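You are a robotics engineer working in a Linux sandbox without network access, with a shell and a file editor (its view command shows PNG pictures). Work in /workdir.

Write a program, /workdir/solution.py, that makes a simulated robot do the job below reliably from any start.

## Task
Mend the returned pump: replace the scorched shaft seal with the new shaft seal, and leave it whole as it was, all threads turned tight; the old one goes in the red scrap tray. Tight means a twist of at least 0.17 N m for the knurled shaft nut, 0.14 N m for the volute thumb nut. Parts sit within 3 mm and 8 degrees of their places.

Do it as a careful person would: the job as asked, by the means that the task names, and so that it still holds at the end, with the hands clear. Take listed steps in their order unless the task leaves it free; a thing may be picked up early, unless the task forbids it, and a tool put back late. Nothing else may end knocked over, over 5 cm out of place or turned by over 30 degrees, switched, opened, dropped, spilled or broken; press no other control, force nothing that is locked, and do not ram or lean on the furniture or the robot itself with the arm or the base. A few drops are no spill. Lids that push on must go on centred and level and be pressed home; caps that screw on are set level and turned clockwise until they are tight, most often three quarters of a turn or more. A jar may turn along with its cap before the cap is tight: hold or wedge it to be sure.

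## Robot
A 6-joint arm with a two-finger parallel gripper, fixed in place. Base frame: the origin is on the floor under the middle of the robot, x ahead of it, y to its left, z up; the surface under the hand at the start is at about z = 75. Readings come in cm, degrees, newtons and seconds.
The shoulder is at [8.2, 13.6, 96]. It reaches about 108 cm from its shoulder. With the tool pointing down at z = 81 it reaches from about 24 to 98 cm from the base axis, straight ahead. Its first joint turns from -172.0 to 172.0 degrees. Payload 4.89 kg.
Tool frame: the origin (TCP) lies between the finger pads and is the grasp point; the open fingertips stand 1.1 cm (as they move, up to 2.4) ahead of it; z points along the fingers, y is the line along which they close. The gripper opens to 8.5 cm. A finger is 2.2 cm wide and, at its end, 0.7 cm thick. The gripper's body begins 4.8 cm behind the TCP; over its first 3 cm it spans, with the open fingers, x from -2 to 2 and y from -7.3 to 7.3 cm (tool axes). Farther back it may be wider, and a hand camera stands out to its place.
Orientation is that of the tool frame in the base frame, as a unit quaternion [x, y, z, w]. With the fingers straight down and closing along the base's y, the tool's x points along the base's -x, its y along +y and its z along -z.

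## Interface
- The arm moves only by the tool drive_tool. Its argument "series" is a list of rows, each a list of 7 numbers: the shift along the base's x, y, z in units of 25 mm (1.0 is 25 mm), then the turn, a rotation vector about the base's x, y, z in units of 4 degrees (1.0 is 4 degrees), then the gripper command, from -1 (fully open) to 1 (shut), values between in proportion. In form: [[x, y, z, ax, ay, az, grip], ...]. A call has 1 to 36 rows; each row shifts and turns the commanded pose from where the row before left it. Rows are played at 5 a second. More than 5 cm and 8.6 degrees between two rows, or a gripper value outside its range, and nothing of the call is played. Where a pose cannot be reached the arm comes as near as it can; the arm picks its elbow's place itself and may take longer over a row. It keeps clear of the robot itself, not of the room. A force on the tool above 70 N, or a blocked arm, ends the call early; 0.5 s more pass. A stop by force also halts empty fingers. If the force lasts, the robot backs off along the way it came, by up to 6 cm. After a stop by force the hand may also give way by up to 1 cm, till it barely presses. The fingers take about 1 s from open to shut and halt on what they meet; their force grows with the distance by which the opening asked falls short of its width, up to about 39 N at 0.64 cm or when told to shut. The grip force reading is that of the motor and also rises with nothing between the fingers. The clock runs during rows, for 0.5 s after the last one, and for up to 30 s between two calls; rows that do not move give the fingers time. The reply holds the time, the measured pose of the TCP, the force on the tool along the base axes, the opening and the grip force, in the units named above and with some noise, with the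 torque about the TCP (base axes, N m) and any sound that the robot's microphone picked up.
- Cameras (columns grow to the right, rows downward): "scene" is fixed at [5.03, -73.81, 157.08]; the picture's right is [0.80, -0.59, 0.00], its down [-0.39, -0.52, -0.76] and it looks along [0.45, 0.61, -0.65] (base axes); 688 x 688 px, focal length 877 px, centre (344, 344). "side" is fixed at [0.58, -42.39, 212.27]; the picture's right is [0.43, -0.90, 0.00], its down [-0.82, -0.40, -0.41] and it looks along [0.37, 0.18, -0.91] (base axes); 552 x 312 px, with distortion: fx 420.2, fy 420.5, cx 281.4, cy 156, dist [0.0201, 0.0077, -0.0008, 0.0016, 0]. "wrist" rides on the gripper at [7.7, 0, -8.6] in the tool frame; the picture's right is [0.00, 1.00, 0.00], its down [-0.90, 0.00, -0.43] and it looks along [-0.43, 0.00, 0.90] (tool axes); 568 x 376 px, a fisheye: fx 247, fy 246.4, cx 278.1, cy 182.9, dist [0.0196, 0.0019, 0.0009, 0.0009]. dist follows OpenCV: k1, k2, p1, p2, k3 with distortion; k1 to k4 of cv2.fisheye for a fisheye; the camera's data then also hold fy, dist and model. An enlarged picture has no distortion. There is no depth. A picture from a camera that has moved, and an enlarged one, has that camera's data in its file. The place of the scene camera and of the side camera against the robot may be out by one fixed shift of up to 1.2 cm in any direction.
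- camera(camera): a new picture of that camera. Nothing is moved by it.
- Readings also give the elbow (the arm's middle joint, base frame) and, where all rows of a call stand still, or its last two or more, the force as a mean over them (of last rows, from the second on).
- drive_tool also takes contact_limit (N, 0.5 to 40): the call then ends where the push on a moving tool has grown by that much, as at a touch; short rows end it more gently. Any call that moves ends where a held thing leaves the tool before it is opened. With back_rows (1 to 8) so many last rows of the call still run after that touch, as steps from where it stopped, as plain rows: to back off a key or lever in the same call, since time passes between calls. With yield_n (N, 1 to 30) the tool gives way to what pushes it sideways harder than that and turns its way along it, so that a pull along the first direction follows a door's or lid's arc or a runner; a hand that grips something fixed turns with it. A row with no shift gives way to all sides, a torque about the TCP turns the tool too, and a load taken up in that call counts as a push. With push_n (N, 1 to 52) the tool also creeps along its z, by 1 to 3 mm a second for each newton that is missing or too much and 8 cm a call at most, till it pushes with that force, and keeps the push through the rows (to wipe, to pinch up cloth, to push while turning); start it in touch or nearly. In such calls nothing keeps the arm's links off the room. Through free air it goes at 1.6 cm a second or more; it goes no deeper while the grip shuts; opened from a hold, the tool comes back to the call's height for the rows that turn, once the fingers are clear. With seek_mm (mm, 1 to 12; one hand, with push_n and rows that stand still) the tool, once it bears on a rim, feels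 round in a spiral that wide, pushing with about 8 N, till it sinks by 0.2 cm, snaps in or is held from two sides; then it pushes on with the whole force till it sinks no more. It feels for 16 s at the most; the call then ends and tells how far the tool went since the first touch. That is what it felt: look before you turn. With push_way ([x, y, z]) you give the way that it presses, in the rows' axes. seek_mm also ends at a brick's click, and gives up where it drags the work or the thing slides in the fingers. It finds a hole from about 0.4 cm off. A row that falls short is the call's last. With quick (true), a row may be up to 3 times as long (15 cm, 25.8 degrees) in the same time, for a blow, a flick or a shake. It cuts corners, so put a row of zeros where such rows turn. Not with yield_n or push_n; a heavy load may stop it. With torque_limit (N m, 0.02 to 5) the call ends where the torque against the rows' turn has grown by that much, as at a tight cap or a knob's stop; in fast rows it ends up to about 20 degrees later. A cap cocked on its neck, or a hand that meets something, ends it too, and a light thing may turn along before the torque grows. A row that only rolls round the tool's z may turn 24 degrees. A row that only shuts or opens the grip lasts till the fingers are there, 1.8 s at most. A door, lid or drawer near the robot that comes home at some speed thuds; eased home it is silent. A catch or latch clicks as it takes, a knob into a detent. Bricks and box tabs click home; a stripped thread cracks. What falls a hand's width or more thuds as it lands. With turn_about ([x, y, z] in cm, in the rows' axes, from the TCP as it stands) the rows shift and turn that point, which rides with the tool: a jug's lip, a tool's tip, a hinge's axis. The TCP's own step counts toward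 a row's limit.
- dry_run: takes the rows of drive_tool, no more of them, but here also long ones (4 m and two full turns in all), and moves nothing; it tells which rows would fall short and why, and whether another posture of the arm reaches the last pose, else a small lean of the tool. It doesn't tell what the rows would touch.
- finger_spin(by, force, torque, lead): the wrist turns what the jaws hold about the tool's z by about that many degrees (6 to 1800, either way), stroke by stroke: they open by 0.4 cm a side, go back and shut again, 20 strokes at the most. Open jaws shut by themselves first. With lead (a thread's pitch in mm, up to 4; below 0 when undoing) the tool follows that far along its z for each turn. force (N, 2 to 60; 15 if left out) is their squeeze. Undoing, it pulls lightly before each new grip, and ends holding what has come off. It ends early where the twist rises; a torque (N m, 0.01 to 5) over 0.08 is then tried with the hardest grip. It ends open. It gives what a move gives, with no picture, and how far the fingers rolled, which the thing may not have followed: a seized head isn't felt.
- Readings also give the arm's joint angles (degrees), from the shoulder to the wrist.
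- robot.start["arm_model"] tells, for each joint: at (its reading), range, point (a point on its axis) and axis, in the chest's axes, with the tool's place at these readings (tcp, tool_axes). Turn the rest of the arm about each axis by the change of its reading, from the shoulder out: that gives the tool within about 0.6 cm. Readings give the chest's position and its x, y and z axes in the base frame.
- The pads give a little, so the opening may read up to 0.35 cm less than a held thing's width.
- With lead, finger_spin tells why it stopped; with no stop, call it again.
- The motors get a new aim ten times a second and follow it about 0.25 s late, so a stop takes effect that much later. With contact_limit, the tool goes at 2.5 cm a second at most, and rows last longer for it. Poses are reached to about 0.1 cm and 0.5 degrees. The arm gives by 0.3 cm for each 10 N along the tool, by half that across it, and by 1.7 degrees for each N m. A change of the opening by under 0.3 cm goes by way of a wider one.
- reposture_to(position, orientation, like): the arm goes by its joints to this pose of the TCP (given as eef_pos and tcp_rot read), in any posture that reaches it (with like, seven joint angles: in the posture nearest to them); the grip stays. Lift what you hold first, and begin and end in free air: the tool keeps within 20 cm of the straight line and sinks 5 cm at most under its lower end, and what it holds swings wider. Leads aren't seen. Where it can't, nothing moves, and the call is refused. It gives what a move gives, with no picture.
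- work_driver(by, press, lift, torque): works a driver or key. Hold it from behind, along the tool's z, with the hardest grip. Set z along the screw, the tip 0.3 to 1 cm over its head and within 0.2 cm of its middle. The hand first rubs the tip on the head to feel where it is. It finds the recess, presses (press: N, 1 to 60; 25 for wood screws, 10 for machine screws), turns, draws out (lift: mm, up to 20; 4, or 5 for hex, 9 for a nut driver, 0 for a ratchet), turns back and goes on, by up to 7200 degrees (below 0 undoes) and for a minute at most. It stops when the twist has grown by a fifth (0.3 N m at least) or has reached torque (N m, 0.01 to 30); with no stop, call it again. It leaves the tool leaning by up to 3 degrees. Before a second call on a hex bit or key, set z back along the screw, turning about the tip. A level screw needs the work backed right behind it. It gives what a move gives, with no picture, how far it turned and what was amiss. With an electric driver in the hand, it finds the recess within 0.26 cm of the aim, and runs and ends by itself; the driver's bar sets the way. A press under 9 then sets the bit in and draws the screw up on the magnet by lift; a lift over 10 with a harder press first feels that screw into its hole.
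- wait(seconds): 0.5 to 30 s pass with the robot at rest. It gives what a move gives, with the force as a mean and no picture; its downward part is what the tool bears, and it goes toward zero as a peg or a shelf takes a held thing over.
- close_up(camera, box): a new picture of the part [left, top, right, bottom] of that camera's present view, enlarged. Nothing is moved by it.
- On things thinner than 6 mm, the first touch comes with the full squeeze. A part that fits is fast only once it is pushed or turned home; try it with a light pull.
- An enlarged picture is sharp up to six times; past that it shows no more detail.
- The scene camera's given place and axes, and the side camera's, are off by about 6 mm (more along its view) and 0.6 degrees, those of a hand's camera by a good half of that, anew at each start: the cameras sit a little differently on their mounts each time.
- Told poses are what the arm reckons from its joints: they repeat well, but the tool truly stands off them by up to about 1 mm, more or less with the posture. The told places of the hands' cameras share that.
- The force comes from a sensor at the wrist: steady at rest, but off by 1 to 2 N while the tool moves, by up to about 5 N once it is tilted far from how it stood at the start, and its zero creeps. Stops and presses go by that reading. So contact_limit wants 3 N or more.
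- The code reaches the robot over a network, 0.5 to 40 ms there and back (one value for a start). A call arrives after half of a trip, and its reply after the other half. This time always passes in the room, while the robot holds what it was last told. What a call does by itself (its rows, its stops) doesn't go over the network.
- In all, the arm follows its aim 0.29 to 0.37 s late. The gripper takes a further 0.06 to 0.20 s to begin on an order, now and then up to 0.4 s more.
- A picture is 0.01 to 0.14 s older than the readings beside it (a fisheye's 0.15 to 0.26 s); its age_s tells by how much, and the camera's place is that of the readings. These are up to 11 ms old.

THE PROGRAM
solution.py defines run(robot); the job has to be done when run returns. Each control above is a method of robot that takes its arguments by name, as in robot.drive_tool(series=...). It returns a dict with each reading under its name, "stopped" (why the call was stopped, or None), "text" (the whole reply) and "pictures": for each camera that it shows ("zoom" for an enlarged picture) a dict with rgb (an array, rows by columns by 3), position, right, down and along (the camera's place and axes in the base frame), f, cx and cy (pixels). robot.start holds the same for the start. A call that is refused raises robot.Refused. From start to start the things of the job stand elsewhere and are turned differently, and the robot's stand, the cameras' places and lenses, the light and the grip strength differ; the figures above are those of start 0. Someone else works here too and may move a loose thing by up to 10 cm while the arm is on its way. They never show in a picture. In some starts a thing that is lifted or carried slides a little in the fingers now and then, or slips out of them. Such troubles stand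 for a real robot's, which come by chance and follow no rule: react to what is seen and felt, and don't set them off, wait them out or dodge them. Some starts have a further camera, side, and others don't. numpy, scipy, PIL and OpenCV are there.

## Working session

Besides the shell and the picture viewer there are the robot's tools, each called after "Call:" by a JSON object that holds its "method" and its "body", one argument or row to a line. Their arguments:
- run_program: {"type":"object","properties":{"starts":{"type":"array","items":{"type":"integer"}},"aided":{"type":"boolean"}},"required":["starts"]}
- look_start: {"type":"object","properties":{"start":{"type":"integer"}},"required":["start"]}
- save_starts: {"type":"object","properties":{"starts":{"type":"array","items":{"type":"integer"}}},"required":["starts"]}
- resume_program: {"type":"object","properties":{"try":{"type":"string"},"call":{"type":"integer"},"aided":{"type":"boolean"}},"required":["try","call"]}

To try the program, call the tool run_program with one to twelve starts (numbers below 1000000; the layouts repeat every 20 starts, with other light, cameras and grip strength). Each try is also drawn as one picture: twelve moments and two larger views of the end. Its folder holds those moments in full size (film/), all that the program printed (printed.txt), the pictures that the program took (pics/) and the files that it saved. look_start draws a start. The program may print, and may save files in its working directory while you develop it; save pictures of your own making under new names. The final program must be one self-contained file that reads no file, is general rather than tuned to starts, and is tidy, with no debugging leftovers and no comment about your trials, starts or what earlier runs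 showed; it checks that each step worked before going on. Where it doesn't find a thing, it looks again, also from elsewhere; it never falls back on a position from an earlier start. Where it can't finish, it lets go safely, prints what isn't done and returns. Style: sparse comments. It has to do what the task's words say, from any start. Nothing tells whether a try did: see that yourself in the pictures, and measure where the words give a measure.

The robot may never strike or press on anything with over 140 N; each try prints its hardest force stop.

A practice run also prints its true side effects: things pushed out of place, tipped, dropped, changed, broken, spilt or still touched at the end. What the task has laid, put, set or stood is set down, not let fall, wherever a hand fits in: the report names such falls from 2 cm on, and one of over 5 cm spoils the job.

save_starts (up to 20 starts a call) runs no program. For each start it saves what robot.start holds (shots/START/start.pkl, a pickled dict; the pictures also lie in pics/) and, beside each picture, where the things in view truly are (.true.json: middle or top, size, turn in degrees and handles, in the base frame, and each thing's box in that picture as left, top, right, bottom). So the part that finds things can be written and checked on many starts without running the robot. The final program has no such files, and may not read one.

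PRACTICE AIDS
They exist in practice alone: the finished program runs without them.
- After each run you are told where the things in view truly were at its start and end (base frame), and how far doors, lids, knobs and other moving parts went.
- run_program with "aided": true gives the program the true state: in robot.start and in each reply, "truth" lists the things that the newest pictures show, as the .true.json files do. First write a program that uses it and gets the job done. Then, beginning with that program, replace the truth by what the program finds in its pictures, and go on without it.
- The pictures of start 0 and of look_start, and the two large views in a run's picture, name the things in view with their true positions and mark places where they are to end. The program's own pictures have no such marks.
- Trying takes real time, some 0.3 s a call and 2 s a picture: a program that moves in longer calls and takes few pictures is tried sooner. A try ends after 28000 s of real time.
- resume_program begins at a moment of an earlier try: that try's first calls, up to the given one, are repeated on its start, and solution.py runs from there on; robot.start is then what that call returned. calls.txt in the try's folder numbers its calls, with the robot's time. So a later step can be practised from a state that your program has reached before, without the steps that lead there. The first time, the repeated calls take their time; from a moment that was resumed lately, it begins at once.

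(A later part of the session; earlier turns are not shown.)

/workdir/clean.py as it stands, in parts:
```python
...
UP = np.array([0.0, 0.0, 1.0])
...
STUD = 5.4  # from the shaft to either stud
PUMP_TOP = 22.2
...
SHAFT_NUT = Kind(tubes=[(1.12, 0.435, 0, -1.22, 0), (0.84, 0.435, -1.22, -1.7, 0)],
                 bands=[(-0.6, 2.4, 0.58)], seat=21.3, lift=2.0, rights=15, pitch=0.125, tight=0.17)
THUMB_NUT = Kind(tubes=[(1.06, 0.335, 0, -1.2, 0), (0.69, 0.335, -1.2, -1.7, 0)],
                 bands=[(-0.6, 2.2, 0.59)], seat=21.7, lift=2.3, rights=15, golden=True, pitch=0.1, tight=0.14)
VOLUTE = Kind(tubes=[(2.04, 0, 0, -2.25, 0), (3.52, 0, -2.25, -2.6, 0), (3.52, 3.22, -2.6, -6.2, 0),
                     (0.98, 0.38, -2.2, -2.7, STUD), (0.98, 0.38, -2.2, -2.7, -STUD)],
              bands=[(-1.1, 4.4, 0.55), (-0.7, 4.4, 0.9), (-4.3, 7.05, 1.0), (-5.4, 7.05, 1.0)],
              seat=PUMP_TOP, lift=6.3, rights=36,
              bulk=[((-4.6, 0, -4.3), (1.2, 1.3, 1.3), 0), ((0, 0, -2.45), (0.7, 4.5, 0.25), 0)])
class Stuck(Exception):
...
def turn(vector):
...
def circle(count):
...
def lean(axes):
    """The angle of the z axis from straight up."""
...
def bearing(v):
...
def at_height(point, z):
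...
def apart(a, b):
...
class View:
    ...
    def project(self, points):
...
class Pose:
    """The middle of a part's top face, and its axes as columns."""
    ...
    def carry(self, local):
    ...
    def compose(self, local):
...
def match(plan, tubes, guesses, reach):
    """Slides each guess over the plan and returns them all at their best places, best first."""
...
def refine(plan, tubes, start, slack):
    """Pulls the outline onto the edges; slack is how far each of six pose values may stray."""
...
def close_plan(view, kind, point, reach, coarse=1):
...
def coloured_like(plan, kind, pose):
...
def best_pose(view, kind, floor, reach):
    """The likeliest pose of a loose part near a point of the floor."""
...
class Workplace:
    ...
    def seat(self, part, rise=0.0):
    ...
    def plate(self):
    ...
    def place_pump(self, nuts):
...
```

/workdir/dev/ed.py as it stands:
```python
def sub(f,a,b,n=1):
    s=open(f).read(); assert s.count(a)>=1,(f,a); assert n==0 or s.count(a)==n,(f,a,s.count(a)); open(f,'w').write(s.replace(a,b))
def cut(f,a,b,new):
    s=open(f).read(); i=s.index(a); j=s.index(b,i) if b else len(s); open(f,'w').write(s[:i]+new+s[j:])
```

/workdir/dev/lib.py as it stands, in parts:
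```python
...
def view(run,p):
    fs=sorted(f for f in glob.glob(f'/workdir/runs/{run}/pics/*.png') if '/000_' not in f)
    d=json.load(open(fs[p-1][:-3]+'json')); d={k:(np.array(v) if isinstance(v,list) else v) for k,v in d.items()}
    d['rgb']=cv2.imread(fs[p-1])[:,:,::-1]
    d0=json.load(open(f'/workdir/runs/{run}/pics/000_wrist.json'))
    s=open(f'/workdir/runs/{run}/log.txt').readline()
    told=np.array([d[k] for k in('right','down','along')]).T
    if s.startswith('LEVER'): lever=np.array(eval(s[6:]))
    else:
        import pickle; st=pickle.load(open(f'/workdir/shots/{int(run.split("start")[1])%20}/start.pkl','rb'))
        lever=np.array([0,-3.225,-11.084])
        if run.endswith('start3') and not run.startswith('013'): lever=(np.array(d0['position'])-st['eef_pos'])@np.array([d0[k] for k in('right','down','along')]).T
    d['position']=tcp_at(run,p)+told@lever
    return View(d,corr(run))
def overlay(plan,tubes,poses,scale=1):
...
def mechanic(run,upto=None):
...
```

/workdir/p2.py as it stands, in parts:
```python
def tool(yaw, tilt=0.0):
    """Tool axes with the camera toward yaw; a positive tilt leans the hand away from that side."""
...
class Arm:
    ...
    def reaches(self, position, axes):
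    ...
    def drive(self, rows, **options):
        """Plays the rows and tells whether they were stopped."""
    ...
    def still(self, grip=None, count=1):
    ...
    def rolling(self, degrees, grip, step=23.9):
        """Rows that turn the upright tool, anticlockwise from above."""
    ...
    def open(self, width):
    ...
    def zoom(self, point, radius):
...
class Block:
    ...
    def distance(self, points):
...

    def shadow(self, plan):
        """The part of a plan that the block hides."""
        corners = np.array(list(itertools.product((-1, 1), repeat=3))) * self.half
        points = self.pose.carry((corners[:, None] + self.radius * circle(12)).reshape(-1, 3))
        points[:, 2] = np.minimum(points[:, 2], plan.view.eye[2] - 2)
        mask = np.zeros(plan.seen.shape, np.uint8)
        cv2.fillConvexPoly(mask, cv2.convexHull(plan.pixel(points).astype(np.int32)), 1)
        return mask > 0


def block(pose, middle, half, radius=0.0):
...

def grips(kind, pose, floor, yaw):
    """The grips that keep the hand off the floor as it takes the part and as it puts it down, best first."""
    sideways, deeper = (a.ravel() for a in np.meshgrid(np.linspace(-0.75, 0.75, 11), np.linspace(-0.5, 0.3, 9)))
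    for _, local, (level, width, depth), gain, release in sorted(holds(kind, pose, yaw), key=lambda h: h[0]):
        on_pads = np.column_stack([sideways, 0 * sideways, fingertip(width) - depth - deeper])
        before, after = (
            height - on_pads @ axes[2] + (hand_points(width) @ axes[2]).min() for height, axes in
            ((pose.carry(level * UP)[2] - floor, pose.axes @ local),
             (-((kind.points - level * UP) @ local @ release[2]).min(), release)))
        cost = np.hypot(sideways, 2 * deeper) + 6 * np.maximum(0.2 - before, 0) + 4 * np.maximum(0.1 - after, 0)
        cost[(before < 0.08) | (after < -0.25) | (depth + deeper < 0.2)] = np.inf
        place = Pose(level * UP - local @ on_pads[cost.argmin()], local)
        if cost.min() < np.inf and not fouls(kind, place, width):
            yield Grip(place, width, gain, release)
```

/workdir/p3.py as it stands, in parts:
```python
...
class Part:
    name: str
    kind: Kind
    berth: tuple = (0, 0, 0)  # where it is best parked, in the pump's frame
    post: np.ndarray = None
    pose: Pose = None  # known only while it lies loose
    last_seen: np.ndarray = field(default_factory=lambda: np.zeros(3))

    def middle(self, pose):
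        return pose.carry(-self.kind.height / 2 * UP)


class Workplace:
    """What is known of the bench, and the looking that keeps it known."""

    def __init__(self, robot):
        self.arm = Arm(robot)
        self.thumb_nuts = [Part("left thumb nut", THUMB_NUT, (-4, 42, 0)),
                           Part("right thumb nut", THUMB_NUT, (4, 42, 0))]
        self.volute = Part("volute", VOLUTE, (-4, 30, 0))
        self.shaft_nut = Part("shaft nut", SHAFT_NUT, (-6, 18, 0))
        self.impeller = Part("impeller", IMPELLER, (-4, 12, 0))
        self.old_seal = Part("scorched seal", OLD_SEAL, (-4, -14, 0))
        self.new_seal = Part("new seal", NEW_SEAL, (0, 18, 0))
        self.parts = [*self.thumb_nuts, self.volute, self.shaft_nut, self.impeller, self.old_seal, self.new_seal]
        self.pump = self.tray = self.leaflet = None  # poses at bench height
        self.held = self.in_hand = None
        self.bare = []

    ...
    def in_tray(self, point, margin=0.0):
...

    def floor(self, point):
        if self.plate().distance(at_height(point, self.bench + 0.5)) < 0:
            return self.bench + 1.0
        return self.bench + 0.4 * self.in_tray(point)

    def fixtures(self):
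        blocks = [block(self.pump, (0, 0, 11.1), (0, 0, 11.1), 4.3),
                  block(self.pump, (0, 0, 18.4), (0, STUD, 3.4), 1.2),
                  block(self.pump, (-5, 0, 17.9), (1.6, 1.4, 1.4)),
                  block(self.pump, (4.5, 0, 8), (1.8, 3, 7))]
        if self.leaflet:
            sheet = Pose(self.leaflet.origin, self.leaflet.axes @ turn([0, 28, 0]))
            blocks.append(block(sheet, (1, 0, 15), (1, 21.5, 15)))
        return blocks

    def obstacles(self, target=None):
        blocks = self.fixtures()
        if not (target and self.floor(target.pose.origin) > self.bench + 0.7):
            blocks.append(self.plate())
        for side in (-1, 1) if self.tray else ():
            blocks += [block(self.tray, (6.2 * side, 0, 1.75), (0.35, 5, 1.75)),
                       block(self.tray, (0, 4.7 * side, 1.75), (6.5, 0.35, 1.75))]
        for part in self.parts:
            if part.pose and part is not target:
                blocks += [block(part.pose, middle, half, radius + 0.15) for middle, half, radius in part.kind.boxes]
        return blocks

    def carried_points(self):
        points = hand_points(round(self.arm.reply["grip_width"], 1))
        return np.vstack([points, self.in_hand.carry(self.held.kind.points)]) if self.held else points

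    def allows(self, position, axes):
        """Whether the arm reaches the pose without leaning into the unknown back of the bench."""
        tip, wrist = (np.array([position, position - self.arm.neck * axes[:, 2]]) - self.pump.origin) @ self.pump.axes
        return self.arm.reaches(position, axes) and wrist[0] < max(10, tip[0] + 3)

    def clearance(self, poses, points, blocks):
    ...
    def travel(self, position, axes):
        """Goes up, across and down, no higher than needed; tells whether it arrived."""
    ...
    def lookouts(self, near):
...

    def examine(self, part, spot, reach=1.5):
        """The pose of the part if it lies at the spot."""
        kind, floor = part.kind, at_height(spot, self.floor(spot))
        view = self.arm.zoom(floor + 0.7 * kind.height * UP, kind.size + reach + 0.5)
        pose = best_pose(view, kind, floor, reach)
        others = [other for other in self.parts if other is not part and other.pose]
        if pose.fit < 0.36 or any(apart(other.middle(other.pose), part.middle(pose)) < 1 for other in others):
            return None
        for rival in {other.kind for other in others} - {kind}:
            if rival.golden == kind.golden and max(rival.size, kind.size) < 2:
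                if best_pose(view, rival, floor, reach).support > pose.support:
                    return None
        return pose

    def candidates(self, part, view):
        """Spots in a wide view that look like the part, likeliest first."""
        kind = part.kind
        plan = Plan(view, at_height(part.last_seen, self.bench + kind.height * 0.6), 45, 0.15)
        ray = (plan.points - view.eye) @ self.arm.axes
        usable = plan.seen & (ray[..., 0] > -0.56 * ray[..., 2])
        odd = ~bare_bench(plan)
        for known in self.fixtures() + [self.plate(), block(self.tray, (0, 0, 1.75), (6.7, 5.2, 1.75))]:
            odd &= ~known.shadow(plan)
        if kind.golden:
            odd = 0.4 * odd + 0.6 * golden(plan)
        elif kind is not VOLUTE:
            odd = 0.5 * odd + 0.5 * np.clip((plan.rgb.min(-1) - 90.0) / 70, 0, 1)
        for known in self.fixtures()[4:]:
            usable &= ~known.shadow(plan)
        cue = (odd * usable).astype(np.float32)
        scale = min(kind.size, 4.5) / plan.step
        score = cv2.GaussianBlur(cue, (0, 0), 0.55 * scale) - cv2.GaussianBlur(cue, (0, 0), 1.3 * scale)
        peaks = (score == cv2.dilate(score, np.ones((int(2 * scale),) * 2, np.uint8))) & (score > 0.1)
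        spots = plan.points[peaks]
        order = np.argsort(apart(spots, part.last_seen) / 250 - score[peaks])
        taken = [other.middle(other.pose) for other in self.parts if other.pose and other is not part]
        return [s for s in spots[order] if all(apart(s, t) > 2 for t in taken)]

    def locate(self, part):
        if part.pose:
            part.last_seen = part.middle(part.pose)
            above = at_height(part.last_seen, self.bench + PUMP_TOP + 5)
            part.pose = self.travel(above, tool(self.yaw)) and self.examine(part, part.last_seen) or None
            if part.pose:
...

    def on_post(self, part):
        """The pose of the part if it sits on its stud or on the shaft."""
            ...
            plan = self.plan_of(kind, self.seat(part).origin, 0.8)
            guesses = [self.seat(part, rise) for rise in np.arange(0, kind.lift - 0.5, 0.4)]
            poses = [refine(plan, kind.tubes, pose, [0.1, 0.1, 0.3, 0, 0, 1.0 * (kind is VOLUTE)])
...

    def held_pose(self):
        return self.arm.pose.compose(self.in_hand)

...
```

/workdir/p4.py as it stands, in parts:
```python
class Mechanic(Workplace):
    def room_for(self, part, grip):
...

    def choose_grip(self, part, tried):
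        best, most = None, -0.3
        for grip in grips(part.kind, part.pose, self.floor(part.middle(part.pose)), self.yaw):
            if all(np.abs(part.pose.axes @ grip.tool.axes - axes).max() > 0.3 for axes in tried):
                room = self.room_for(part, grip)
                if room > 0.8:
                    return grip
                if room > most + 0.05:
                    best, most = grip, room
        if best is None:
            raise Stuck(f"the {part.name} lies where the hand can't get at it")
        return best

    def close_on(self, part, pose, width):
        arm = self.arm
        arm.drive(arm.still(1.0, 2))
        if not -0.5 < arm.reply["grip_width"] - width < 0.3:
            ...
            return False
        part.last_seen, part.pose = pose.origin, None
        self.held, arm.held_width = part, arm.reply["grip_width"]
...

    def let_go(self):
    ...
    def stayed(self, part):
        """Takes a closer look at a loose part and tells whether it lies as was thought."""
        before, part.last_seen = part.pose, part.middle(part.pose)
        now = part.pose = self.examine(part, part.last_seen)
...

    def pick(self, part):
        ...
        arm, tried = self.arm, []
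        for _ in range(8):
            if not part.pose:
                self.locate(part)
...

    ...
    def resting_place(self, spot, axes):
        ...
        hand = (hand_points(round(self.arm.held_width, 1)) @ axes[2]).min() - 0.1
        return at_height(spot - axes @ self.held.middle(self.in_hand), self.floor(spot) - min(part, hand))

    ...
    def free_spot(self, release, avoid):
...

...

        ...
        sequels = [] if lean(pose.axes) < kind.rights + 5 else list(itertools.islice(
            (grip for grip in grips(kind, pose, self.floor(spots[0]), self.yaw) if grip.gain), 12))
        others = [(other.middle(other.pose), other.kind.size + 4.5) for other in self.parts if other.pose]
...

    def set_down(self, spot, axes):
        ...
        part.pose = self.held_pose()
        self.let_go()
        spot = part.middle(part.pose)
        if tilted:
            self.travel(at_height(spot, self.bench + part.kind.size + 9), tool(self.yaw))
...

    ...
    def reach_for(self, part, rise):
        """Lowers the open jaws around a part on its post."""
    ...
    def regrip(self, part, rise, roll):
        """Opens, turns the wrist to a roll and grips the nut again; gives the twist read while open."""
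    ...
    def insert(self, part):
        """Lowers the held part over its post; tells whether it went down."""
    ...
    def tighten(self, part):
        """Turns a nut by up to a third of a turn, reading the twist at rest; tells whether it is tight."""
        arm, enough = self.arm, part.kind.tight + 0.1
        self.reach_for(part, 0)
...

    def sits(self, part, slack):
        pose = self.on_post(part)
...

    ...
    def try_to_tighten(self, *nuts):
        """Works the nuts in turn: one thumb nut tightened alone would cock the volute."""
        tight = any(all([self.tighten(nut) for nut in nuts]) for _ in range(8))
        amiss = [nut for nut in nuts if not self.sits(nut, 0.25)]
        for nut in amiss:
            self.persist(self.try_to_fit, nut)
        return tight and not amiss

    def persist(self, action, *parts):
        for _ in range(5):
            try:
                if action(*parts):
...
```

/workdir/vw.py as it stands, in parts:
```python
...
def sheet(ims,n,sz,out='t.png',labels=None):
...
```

```bash
cd /workdir && ls runs/020_start26/pics | grep png | tr '\n' ' '; echo; sed -n 20,26p runs/020_start26/calls.txt; grep -c "camera\|close_up" runs/020_start26/calls.txt runs/020_start8/calls.txt;  ls runs/020_start8/pics | grep -c png; grep "on_post" runs/020_start26/log.txt | sed 's/  */ /g; s/z=\[ *-\?0\. *-\?0\. *1\. *\]//' | cut -c1-100; grep measure_pump runs/020_start26/log.txt
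```

```text
000_scene.png 000_side.png 000_wrist.png 002_wrist.png 005_zoom.png 006_zoom.png 008_zoom.png 009_zoom.png 012_zoom.png 013_zoom.png 015_zoom.png 016_zoom.png 019_zoom.png 020_zoom.png 022_zoom.png 023_zoom.png 033_wrist.png 035_wrist.png 037_wrist.png 040_wrist.png 041_zoom.png 045_zoom.png 098_zoom.png 1000_zoom.png 1003_zoom.png 102_zoom.png 107_zoom.png 111_zoom.png 163_zoom.png 166_zoom.png 172_zoom.png 175_zoom.png 182_zoom.png 186_zoom.png 191_zoom.png 194_zoom.png 241_zoom.png 244_zoom.png 250_zoom.png 255_zoom.png 265_zoom.png 268_zoom.png 273_zoom.png 278_zoom.png 288_zoom.png 291_wrist.png 293_wrist.png 295_zoom.png 301_zoom.png 303_wrist.png 305_zoom.png 307_zoom.png 311_zoom.png 319_zoom.png 323_zoom.png 334_zoom.png 336_zoom.png 339_zoom.png 346_zoom.png 351_zoom.png 361_zoom.png 363_zoom.png 366_zoom.png 373_zoom.png 377_zoom.png 419_zoom.png 422_zoom.png 463_zoom.png 469_zoom.png 512_zoom.png 515_zoom.png 555_zoom.png 561_zoom.png 603_zoom.png 692_zoom.png 695_zoom.png 698_zoom.png 704_zoom.png 708_zoom.png 717_zoom.png 719_zoom.png 722_zoom.png 730_zoom.png 738_zoom.png 740_zoom.png 742_wrist.png 743_zoom.png 746_zoom.png 754_zoom.png 761_zoom.png 763_zoom.png 766_wrist.png 767_zoom.png 770_zoom.png 776_zoom.png 780_zoom.png 824_zoom.png 826_zoom.png 829_zoom.png 837_zoom.png 842_zoom.png 884_zoom.png 
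20 20.7 s close_up
21 26.1 s drive_tool
22 28.1 s drive_tool
23 32.5 s drive_tool
24 33.5 s drive_tool
25 35.6 s drive_tool
26 37.7 s drive_tool
runs/020_start26/calls.txt:99
runs/020_start8/calls.txt:78
81
 [50 c37 p19] on_post [left thumb nut] -> P([ 24.24 -49.19 96.86]  yaw=-45.1 fit=0.70) 
 [150 c89 p23] on_post [right thumb nut] -> P([ 16.64 -56.86 96.83]  yaw=-45.1 fit=0.75) 
 [254 c144 p27] on_post [volute] -> P([ 20.5 -53.06 97.3 ]  yaw=-44.6 fit=0.40) 
 [283 c161 p31] on_post [shaft nut] -> P([ 20.48 -53.07 96.36]  yaw=-45.1 fit=0.73) 
 [387 c216 p35] on_post [impeller] -> P([ 20.48 -53.06 94.74]  yaw=-45.1 fit=0.63) 
 [417 c238 p39] on_post [scorched seal] -> P([ 20.49 -53.09 92.82]  yaw=-45.1 fit=0.43) 
 [500 c290 p51] on_post [new seal] -> P([ 20.5 -53.14 92.8 ]  yaw=-45.1 fit=0.40) 
 [533 c316 p56] on_post [impeller] -> P([ 20.5 -53.09 94.73]  yaw=-45.1 fit=0.59) 
 [635 c371 p61] on_post [shaft nut] -> P([ 20.32 -52.9 96.83]  yaw=-45.1 fit=0.72) 
 [637 c374 p62] on_post [shaft nut] -> P([ 20.35 -52.92 96.81]  yaw=-45.1 fit=0.71) 
 [808 c459 p65] on_post [shaft nut] -> P([ 20.34 -52.89 96.85]  yaw=-45.1 fit=0.72) 
 [810 c462 p66] on_post [shaft nut] -> P([ 20.36 -52.92 96.78]  yaw=-45.1 fit=0.71) 
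 [975 c547 p69] on_post [shaft nut] -> P([ 20.35 -52.92 96.82]  yaw=-45.1 fit=0.71) 
 [1091 c634 p70] on_post [shaft nut] -> P([ 20.42 -52.97 96.55]  yaw=-45.1 fit=0.71) 
 [1129 c658 p75] on_post [volute] -> P([ 20.52 -53.12 97.26]  yaw=-45.0 fit=0.38) 
 [1166 c680 p80] on_post [left thumb nut] -> None 
 [1211 c703 p86] on_post [left thumb nut] -> None 
 [1324 c762 p92] on_post [left thumb nut] -> P([ 24.21 -49.18 97.01]  yaw=-45.1 fit=0.72) 
 [1435 c820 p97] on_post [right thumb nut] -> P([ 16.65 -56.88 96.86]  yaw=-45.1 fit=0.76) 
 [1590 c934 p98] on_post [left thumb nut] -> P([ 24.25 -49.19 96.92]  yaw=-45.1 fit=0.72) 
 [1593 c937 p99] on_post [right thumb nut] -> P([ 16.58 -56.81 96.91]  yaw=-45.1 fit=0.72) 
  [34 c24 p13] measure_pump [] -> True [-0.09  0.17  0.45  0.04  0.33 -0.07] P([ 20.47 -53.07  75.07] z=[0. 0. 1.] yaw=-45.1 fit=0.00)
```

```bash
cd /workdir/dev && sed -i "s|fs=sorted(f for f in glob.glob(f'/workdir/runs/{run}/pics/\*.png') if '/000_' not in f)|fs=sorted((f for f in glob.glob(f'/workdir/runs/{run}/pics/*.png') if '/000_' not in f),key=lambda f:int(f.split('/')[-1].split('_')[0]))|" lib.py && sed -i "s/for run in .*/for run in ('020_start3','020_start26'):/" t11.py && python3 t11.py | grep -v "seal\|volute\|impel" && python3 - <<'E'
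from lib import *
run='020_start26'; m=mechanic(run,40); m.place_pump([m.pump.carry(np.array([0,s*STUD,THUMB_NUT.seat])) for s in (1,-1)])
ims=[]
for p in (31,61,70):
    plan=close_plan(view(run,p),SHAFT_NUT,m.seat(m.shaft_nut).origin,0.0)
    ims.append(overlay(plan,SHAFT_NUT.tubes,[m.seat(m.shaft_nut,0.17*(p==61))],2))
sheet(ims,3,520,'/workdir/t.png')
E
```

```text
020_start3 75.01
  left thumb nut   -0.05  0.02 z 0.06 f0.73 | -0.03  0.02 z 0.01 f0.73 | -0.03  0.02 z 0.02 f0.72
  right thumb nut  -0.03  0.01 z 0.02 f0.74 | -0.01  0.01 z 0.00 f0.75 | -0.03  0.00 z 0.03 f0.74
  shaft nut        -0.02  0.03 z-0.02 f0.75 | -0.02  0.03 z-0.01 f0.75 | -0.03  0.03 z 0.00 f0.76
  shaft nut        -0.06  0.03 z 0.14 f0.74 | -0.03  0.03 z 0.09 f0.73 | -0.02  0.03 z 0.07 f0.73
  shaft nut        -0.01  0.02 z 0.01 f0.74 | -0.00  0.02 z-0.00 f0.73 |  0.01  0.02 z-0.02 f0.74
  left thumb nut   -0.12  0.02 z 0.22 f0.71 | -0.11  0.02 z 0.19 f0.72 | -0.01  0.02 z 0.04 f0.70
  right thumb nut  -0.03  0.02 z 0.09 f0.77 | -0.04  0.02 z 0.09 f0.77 | -0.04  0.02 z 0.10 f0.78
  left thumb nut   -0.10  0.01 z 0.11 f0.75 | -0.09  0.01 z 0.10 f0.75 | -0.09  0.01 z 0.10 f0.75
  right thumb nut   0.02 -0.00 z-0.07 f0.75 |  0.01 -0.00 z-0.05 f0.74 |  0.02 -0.00 z-0.07 f0.74
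020_start26 75.07
  left thumb nut   -0.08  0.01 z 0.09 f0.68 | -0.05  0.01 z 0.04 f0.68 | -0.04  0.01 z 0.02 f0.65
  right thumb nut  -0.01  0.01 z 0.04 f0.75 | -0.00  0.01 z 0.03 f0.75 | -0.01  0.01 z 0.04 f0.75
  shaft nut         0.01  0.02 z-0.00 f0.74 |  0.01  0.02 z-0.00 f0.74 |  0.01  0.02 z-0.01 f0.74
  shaft nut        -0.20  0.02 z 0.42 f0.71 | -0.04  0.02 z 0.15 f0.65 |  0.01  0.02 z 0.04 f0.63
  shaft nut        -0.18  0.03 z 0.42 f0.71 | -0.04  0.02 z 0.18 f0.65 |  0.01  0.02 z 0.09 f0.65
  shaft nut        -0.12  0.04 z 0.31 f0.68 | -0.01  0.04 z 0.11 f0.68 | -0.01  0.04 z 0.11 f0.68
  shaft nut        -0.18  0.04 z 0.41 f0.71 | -0.01  0.03 z 0.11 f0.70 | -0.00  0.03 z 0.10 f0.68
  shaft nut        -0.18  0.03 z 0.44 f0.69 | -0.07  0.03 z 0.25 f0.66 | -0.03  0.02 z 0.18 f0.66
  shaft nut        -0.11  0.04 z 0.20 f0.72 | -0.10  0.04 z 0.17 f0.70 | -0.10  0.04 z 0.17 f0.72
  left thumb nut   -0.12 -0.00 z 0.24 f0.72 | -0.11 -0.00 z 0.22 f0.71 | -0.10 -0.00 z 0.20 f0.71
  right thumb nut  -0.01  0.01 z 0.11 f0.76 | -0.00  0.01 z 0.11 f0.76 | -0.01  0.01 z 0.12 f0.76
  left thumb nut   -0.09  0.02 z 0.15 f0.71 | -0.08  0.02 z 0.14 f0.70 | -0.05  0.02 z 0.09 f0.71
  right thumb nut  -0.09  0.01 z 0.13 f0.72 | -0.03  0.01 z 0.03 f0.72 |  0.01  0.01 z-0.05 f0.71
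```

View /workdir/t.png

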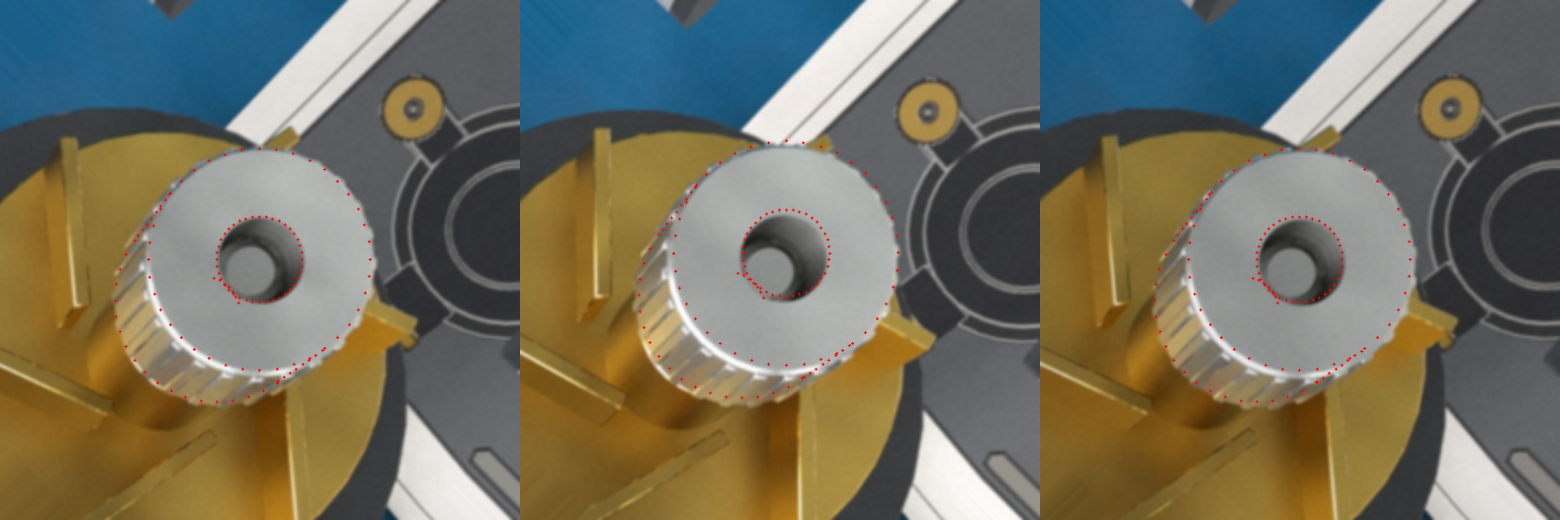

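```bash
cd /workdir/dev && cat > t12.py <<'E'
from lib import *
def wire(im,v,b,k,col=(255,0,0)):
    h=np.array(b.half,float)
    if b.radius:
        for z in (-h[2],h[2]):
            pts=b.pose.carry(b.radius*circle(36)+z*UP); cv2.polylines(im,[(v.project(pts)*k).astype(np.int32)],True,col,1)
    else:
        c=np.array(list(itertools.product((-1,1),repeat=3)))
        for a,d in itertools.combinations(c,2):
            if (a!=d).sum()==1:
                pts=b.pose.carry(np.linspace(a*h,d*h,8)); cv2.polylines(im,[(v.project(pts)*k).astype(np.int32)],False,col,1)
run='020_start7'; m=mechanic(run,40)
bl=[block(m.pump,(0,0,8),(0,0,8),3.7),block(m.pump,(0,0,14.4),(0.9,6.2,0.5)),block(m.pump,(5.2,0,8),(1.2,1.6,7)),m.plate(),
    *(block(m.pump,(0,s,18),(0,0,3.3),0.35) for s in (-STUD,0,STUD))]
ims=[]
for p,k in ((38,4),(39,1.5)):
    v=view(run,p); im=cv2.resize(v.rgb,None,fx=k,fy=k,interpolation=cv2.INTER_CUBIC); im=(255*(im/255.)**0.6).astype(np.uint8).copy()
    for b in bl: wire(im,v,b,k)
    if p==38:
        c=(v.project(m.pump.origin+10*UP)*k).astype(int); im=im[c[1]-280:c[1]+280,c[0]-300:c[0]+260]
    ims.append(im)
sheet(ims,2,700,'/workdir/t.png')
E
python3 t12.py
```

```text
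(no output)
```

View /workdir/t.png

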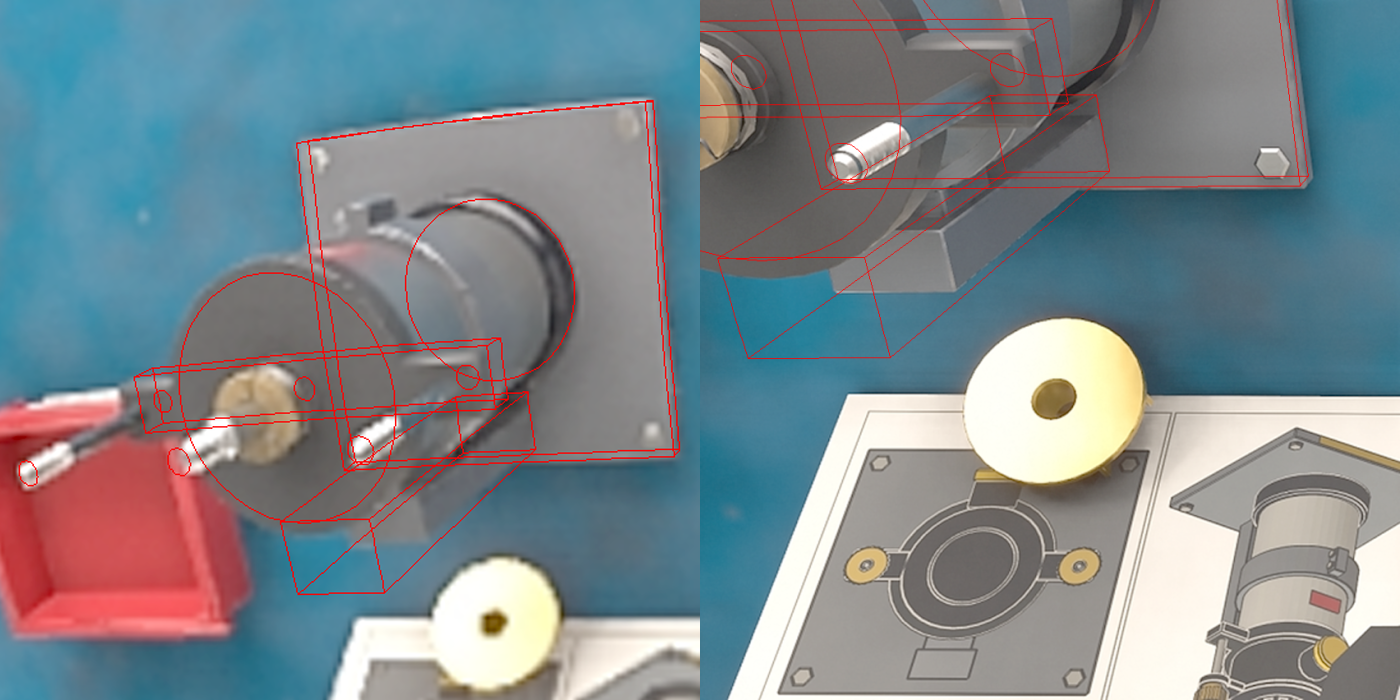

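```bash
cd /workdir && python3 - <<'E'
import sys; sys.path.insert(0,'dev')
from ed import *
sub('p2.py','self.radius * circle(12)','(self.radius + 0.5) * circle(12)')
sub('p2.py','''    def shadow(self, plan):''','''    def top(self):
        return self.pose.origin[2] + np.abs(self.pose.axes[2]) @ np.add(self.half, (self.radius, self.radius, 0))

    def shadow(self, plan):''')
sub('p2.py','def grips(kind, pose, floor, yaw):','def grips(kind, pose, floor, yaw, bias=0.0):')
sub('p2.py','cost = np.hypot(sideways, 2 * deeper) + 6 * np.maximum(0.2 - before, 0) + 4 * np.maximum(0.1 - after, 0)',
  'cost = np.hypot(sideways - bias, 2 * deeper) + 6 * np.maximum(0.2 - before, 0) + 4 * np.maximum(0.1 - after, 0)')
sub('p3.py','''    post: np.ndarray = None
''','''    fitted: bool = True
    post: np.ndarray = None
''')
sub('p3.py','''        return pose.carry(-self.kind.height / 2 * UP)
''','''        return pose.carry(-self.kind.height / 2 * UP)

    def blocks(self, pose):
        return [block(pose, middle, half, radius + 0.1) for middle, half, radius in self.kind.boxes]
''')
sub('p3.py','NEW_SEAL, (0, 18, 0))','NEW_SEAL, (0, 18, 0), fitted=False)')
cut('p3.py','    def floor(self','    def carried_points','''    def floor(self, point):
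        """The point of the bench, the pump's plate or the tray that lies under a point."""
        on_plate = self.plate().distance(at_height(point, self.bench + 0.5)) < 0
        return at_height(point, self.bench + (1.0 if on_plate else 0.4 * self.in_tray(point)))

    def footing(self, part):
        """The point under a loose part on what it lies on, which may be the top of the pump."""
        middle, foot = part.middle(part.pose), part.pose.carry(part.kind.points)[:, 2].min()
        return at_height(middle, foot) if foot > self.bench + 10 else self.floor(middle)

    def sheet(self):
        if not self.leaflet:
            return []
        return [block(Pose(self.leaflet.origin, self.leaflet.axes @ turn([0, 27, 0])), (0.9, 0, 15), (1, 21.3, 15))]

    def fixtures(self):
        blocks = [self.plate(), block(self.pump, (0, 0, 8), (0, 0, 8), 4.0),  # motor
                  block(self.pump, (0, 0, 15.3), (0.9, 6.3, 0.7)),  # stud brackets
                  block(self.pump, (5.2, 0, 6.3), (1.1, 1.5, 6.3)),  # stand
                  block(self.pump, (-4.4, 0, 8.5), (0.9, 1.1, 1.3))]  # clamp
        blocks += [block(self.pump, (0, side, 18.7), (0, 0, 2.7), 0.45) for side in (-STUD, 0, STUD)]
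        for part in self.parts:
            blocks += part.blocks(self.seat(part)) if part.fitted else []
        for side in (-1, 1) if self.tray else ():
            blocks += [block(self.tray, (6.2 * side, 0, 1.75), (0.35, 5, 1.75)),
                       block(self.tray, (0, 4.7 * side, 1.75), (6.5, 0.35, 1.75))]
        return blocks + self.sheet()

    def obstacles(self, target=None):
        blocks = self.fixtures()
        for part in self.parts:
            blocks += part.blocks(part.pose) if part.pose and part is not target else []
        floor = self.footing(target)[2] if target else self.bench
        return [b for b in blocks if b.top() > floor + 0.3]

''')
cut('p3.py','    def examine(','    def candidates','''    def examine(self, part, spot, reach=1.5):
        """The pose of the part if it lies at a spot of the bench or of the pump's top."""
        kind = part.kind
        view = self.arm.zoom(spot + 0.7 * kind.height * UP, kind.size + reach + 0.5)
        floors = {self.floor(spot + step)[2] for step in 1.2 * circle(6)} if spot[2] < self.bench + 10 else {spot[2]}
        found = [(best_pose(view, kind, at_height(spot, z), reach), z) for z in floors]
        pose, z = max(found, key=lambda f: f[0].support + (self.floor(part.middle(f[0]))[2] == f[1]))
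        others = [(other, other.pose or self.seat(other)) for other in self.parts
                  if other is not part and (other.pose or other.fitted)]
        if pose.fit < 0.36 or any(np.linalg.norm(other.middle(at) - part.middle(pose)) < 1.2 for other, at in others):
            return None
        for rival in {other.kind for other, _ in others if other.pose} - {kind}:
            if rival.golden == kind.golden and max(rival.size, kind.size) < 2:
                if best_pose(view, rival, at_height(spot, z), reach).support > pose.support:
                    return None
        return pose

''')
sub('p3.py','self.fixtures() + [self.plate(), block(self.tray','self.fixtures() + [block(self.tray')
sub('p3.py','self.fixtures()[4:]','self.sheet()')
cut('p3.py','    def locate(','    def on_post','''    def search_bench(self, part):
        for view in self.lookouts(part.last_seen):
            for spot in self.candidates(part, view)[:4]:
                yield self.examine(part, self.floor(spot), 1.0 + 0.35 * part.kind.size)

    def search_pump(self, part):
        for yaw in (0, 120, -120):
            above, axes = self.pump.origin + (PUMP_TOP + 9 + part.kind.size) * UP, tool(self.yaw + yaw)
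            if self.arm.reaches(above, axes) and self.travel(above, axes):
                for level in (20.0, PUMP_TOP) if self.volute.fitted else (16.0, 18.0):
                    yield self.examine(part, self.pump.origin + level * UP, 4.5)

    def locate(self, part):
        if part.pose:
            part.last_seen = self.footing(part)
            above = at_height(part.last_seen, max(self.bench + PUMP_TOP + 5, part.pose.origin[2] + 9))
            part.pose = self.travel(above, tool(self.yaw)) and self.examine(part, part.last_seen) or None
        searches = [self.search_bench(part), self.search_pump(part)]
        if apart(part.last_seen, self.pump.origin) < 8:
            searches = [itertools.islice(self.search_bench(part), 4), *searches[::-1]]
        part.pose = part.pose or next(filter(None, itertools.chain(*searches)), None)
        if not part.pose:
            raise Stuck(f"the {part.name} was not found")

''')
cut('p3.py','            guesses = [self.seat(part, rise) for','    def held_pose','''            guesses = [self.seat(part, rise) for rise in np.arange(-0.1, kind.lift - 0.5, 0.1)]
            poses = [refine(plan, kind.tubes, pose, [0.004, 0.004, 0.3, 0, 0, 1.0 * (kind is VOLUTE)])
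                     for pose in match(plan, kind.tubes, guesses, 1.5 * plan.step)[:2]]
            pose = max(poses, key=lambda p: p.fit)
            part.fitted = pose.fit > 0.28 and coloured_like(plan, kind, pose)
            if part.fitted:
                return pose
        return None

''')
sub('p3.py','''        for part in self.parts:
            part.post = part.last_seen = self.pump.origin
''','''        for part in self.parts:
            part.post, part.last_seen = self.pump.origin, self.pump.carry(np.array(part.berth))
''')
cut('p4.py','    def choose_grip','    def close_on','''    def choose_grip(self, part, tried):
        """The first grip with enough room round the hand, or else the least cramped."""
        best, most = None, -0.9
        for bias in (0, 0.6, -0.6):
            for grip in grips(part.kind, part.pose, self.footing(part)[2], self.yaw, bias):
                if all(np.abs(part.pose.axes @ grip.tool.axes - axes).max() > 0.2 for axes in tried):
                    room = self.room_for(part, grip)
                    if room > 0.5:
                        return grip
                    if room > most + 0.05:
                        best, most = grip, room
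        if best is None:
            raise Stuck(f"the {part.name} lies where the hand can't get at it")
        return best

''')
sub('p4.py','part.last_seen, part.pose = pose.origin, None','part.pose, part.fitted = None, False')
sub('p4.py','before, part.last_seen = part.pose, part.middle(part.pose)','before, part.last_seen = part.pose, self.footing(part)')
sub('p4.py','self.floor(spot) - min(part, hand))','self.floor(spot)[2] - min(part, hand))')
sub('p4.py','grips(kind, pose, self.floor(spots[0]), self.yaw)','grips(kind, pose, self.floor(spots[0])[2], self.yaw)')
sub('p4.py','''        spot = part.middle(part.pose)
        if tilted''','''        spot = self.footing(part)
        if tilted''')
cut('p4.py','        arm, enough = self.arm','    def sits','''        arm, tight = self.arm, False
        self.reach_for(part, 0)
        zero, twists = self.regrip(part, 0, -60), [0.0]
        while not tight and len(twists) < 40 and arm.roll < 60:
            arm.drive(arm.rolling(-12 if max(twists[-3:]) < 0.1 else -4, 1.0) + arm.still(count=2))
            twists.append(arm.reply["torque"][2] - zero)
            surplus = np.array(twists) - part.kind.tight
            tight = np.sum(surplus > 0.09) >= 2 or np.sum(surplus > 0.04) >= 9
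        arm.open(part.kind.opening)
        self.let_go()
        return tight

''')
cut('p4.py','        tight = any(all(','        for nut in amiss','''        streak, needed = 0, 2 * len(nuts) - 1
        for nut in nuts * 8:
            streak = streak + 1 if self.tighten(nut) else 0
            if streak == needed:
                break
        amiss = [nut for nut in nuts if not self.sits(nut, 0.3)]
''')
sub('p4.py','return tight and not amiss','return streak == needed and not amiss')
sub('p4.py','''        self.let_go()
        return self.sits(part, 0.45)''','''        self.let_go()
        part.fitted = True
        return self.sits(part, 0.45)''')
sub('p4.py','for _ in range(5):\n            try:','for _ in range(8):\n            try:')
E
./mk.sh dev/tail.py; cd dev; python3 - <<'E'
from lib import *
import time
m=mechanic('020_start7'); p=m.impeller; m.place_pump([m.pump.carry(np.array([0,s*STUD,THUMB_NUT.seat])) for s in (1,-1)])
for q in m.parts: q.fitted=q is m.old_seal
t=time.time(); g=m.choose_grip(p,[]); pl=p.pose.compose(g.tool); print(time.time()-t,g.gain,g.width,m.room_for(p,g),180-lean(pl.axes),bearing(pl.axes[:,0])-m.yaw)
E
```

```text
1486 solution.py
8.520964622497559 1 5.6 0.06996028286578704 6.890546208195474 -2.8341110163065366
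```

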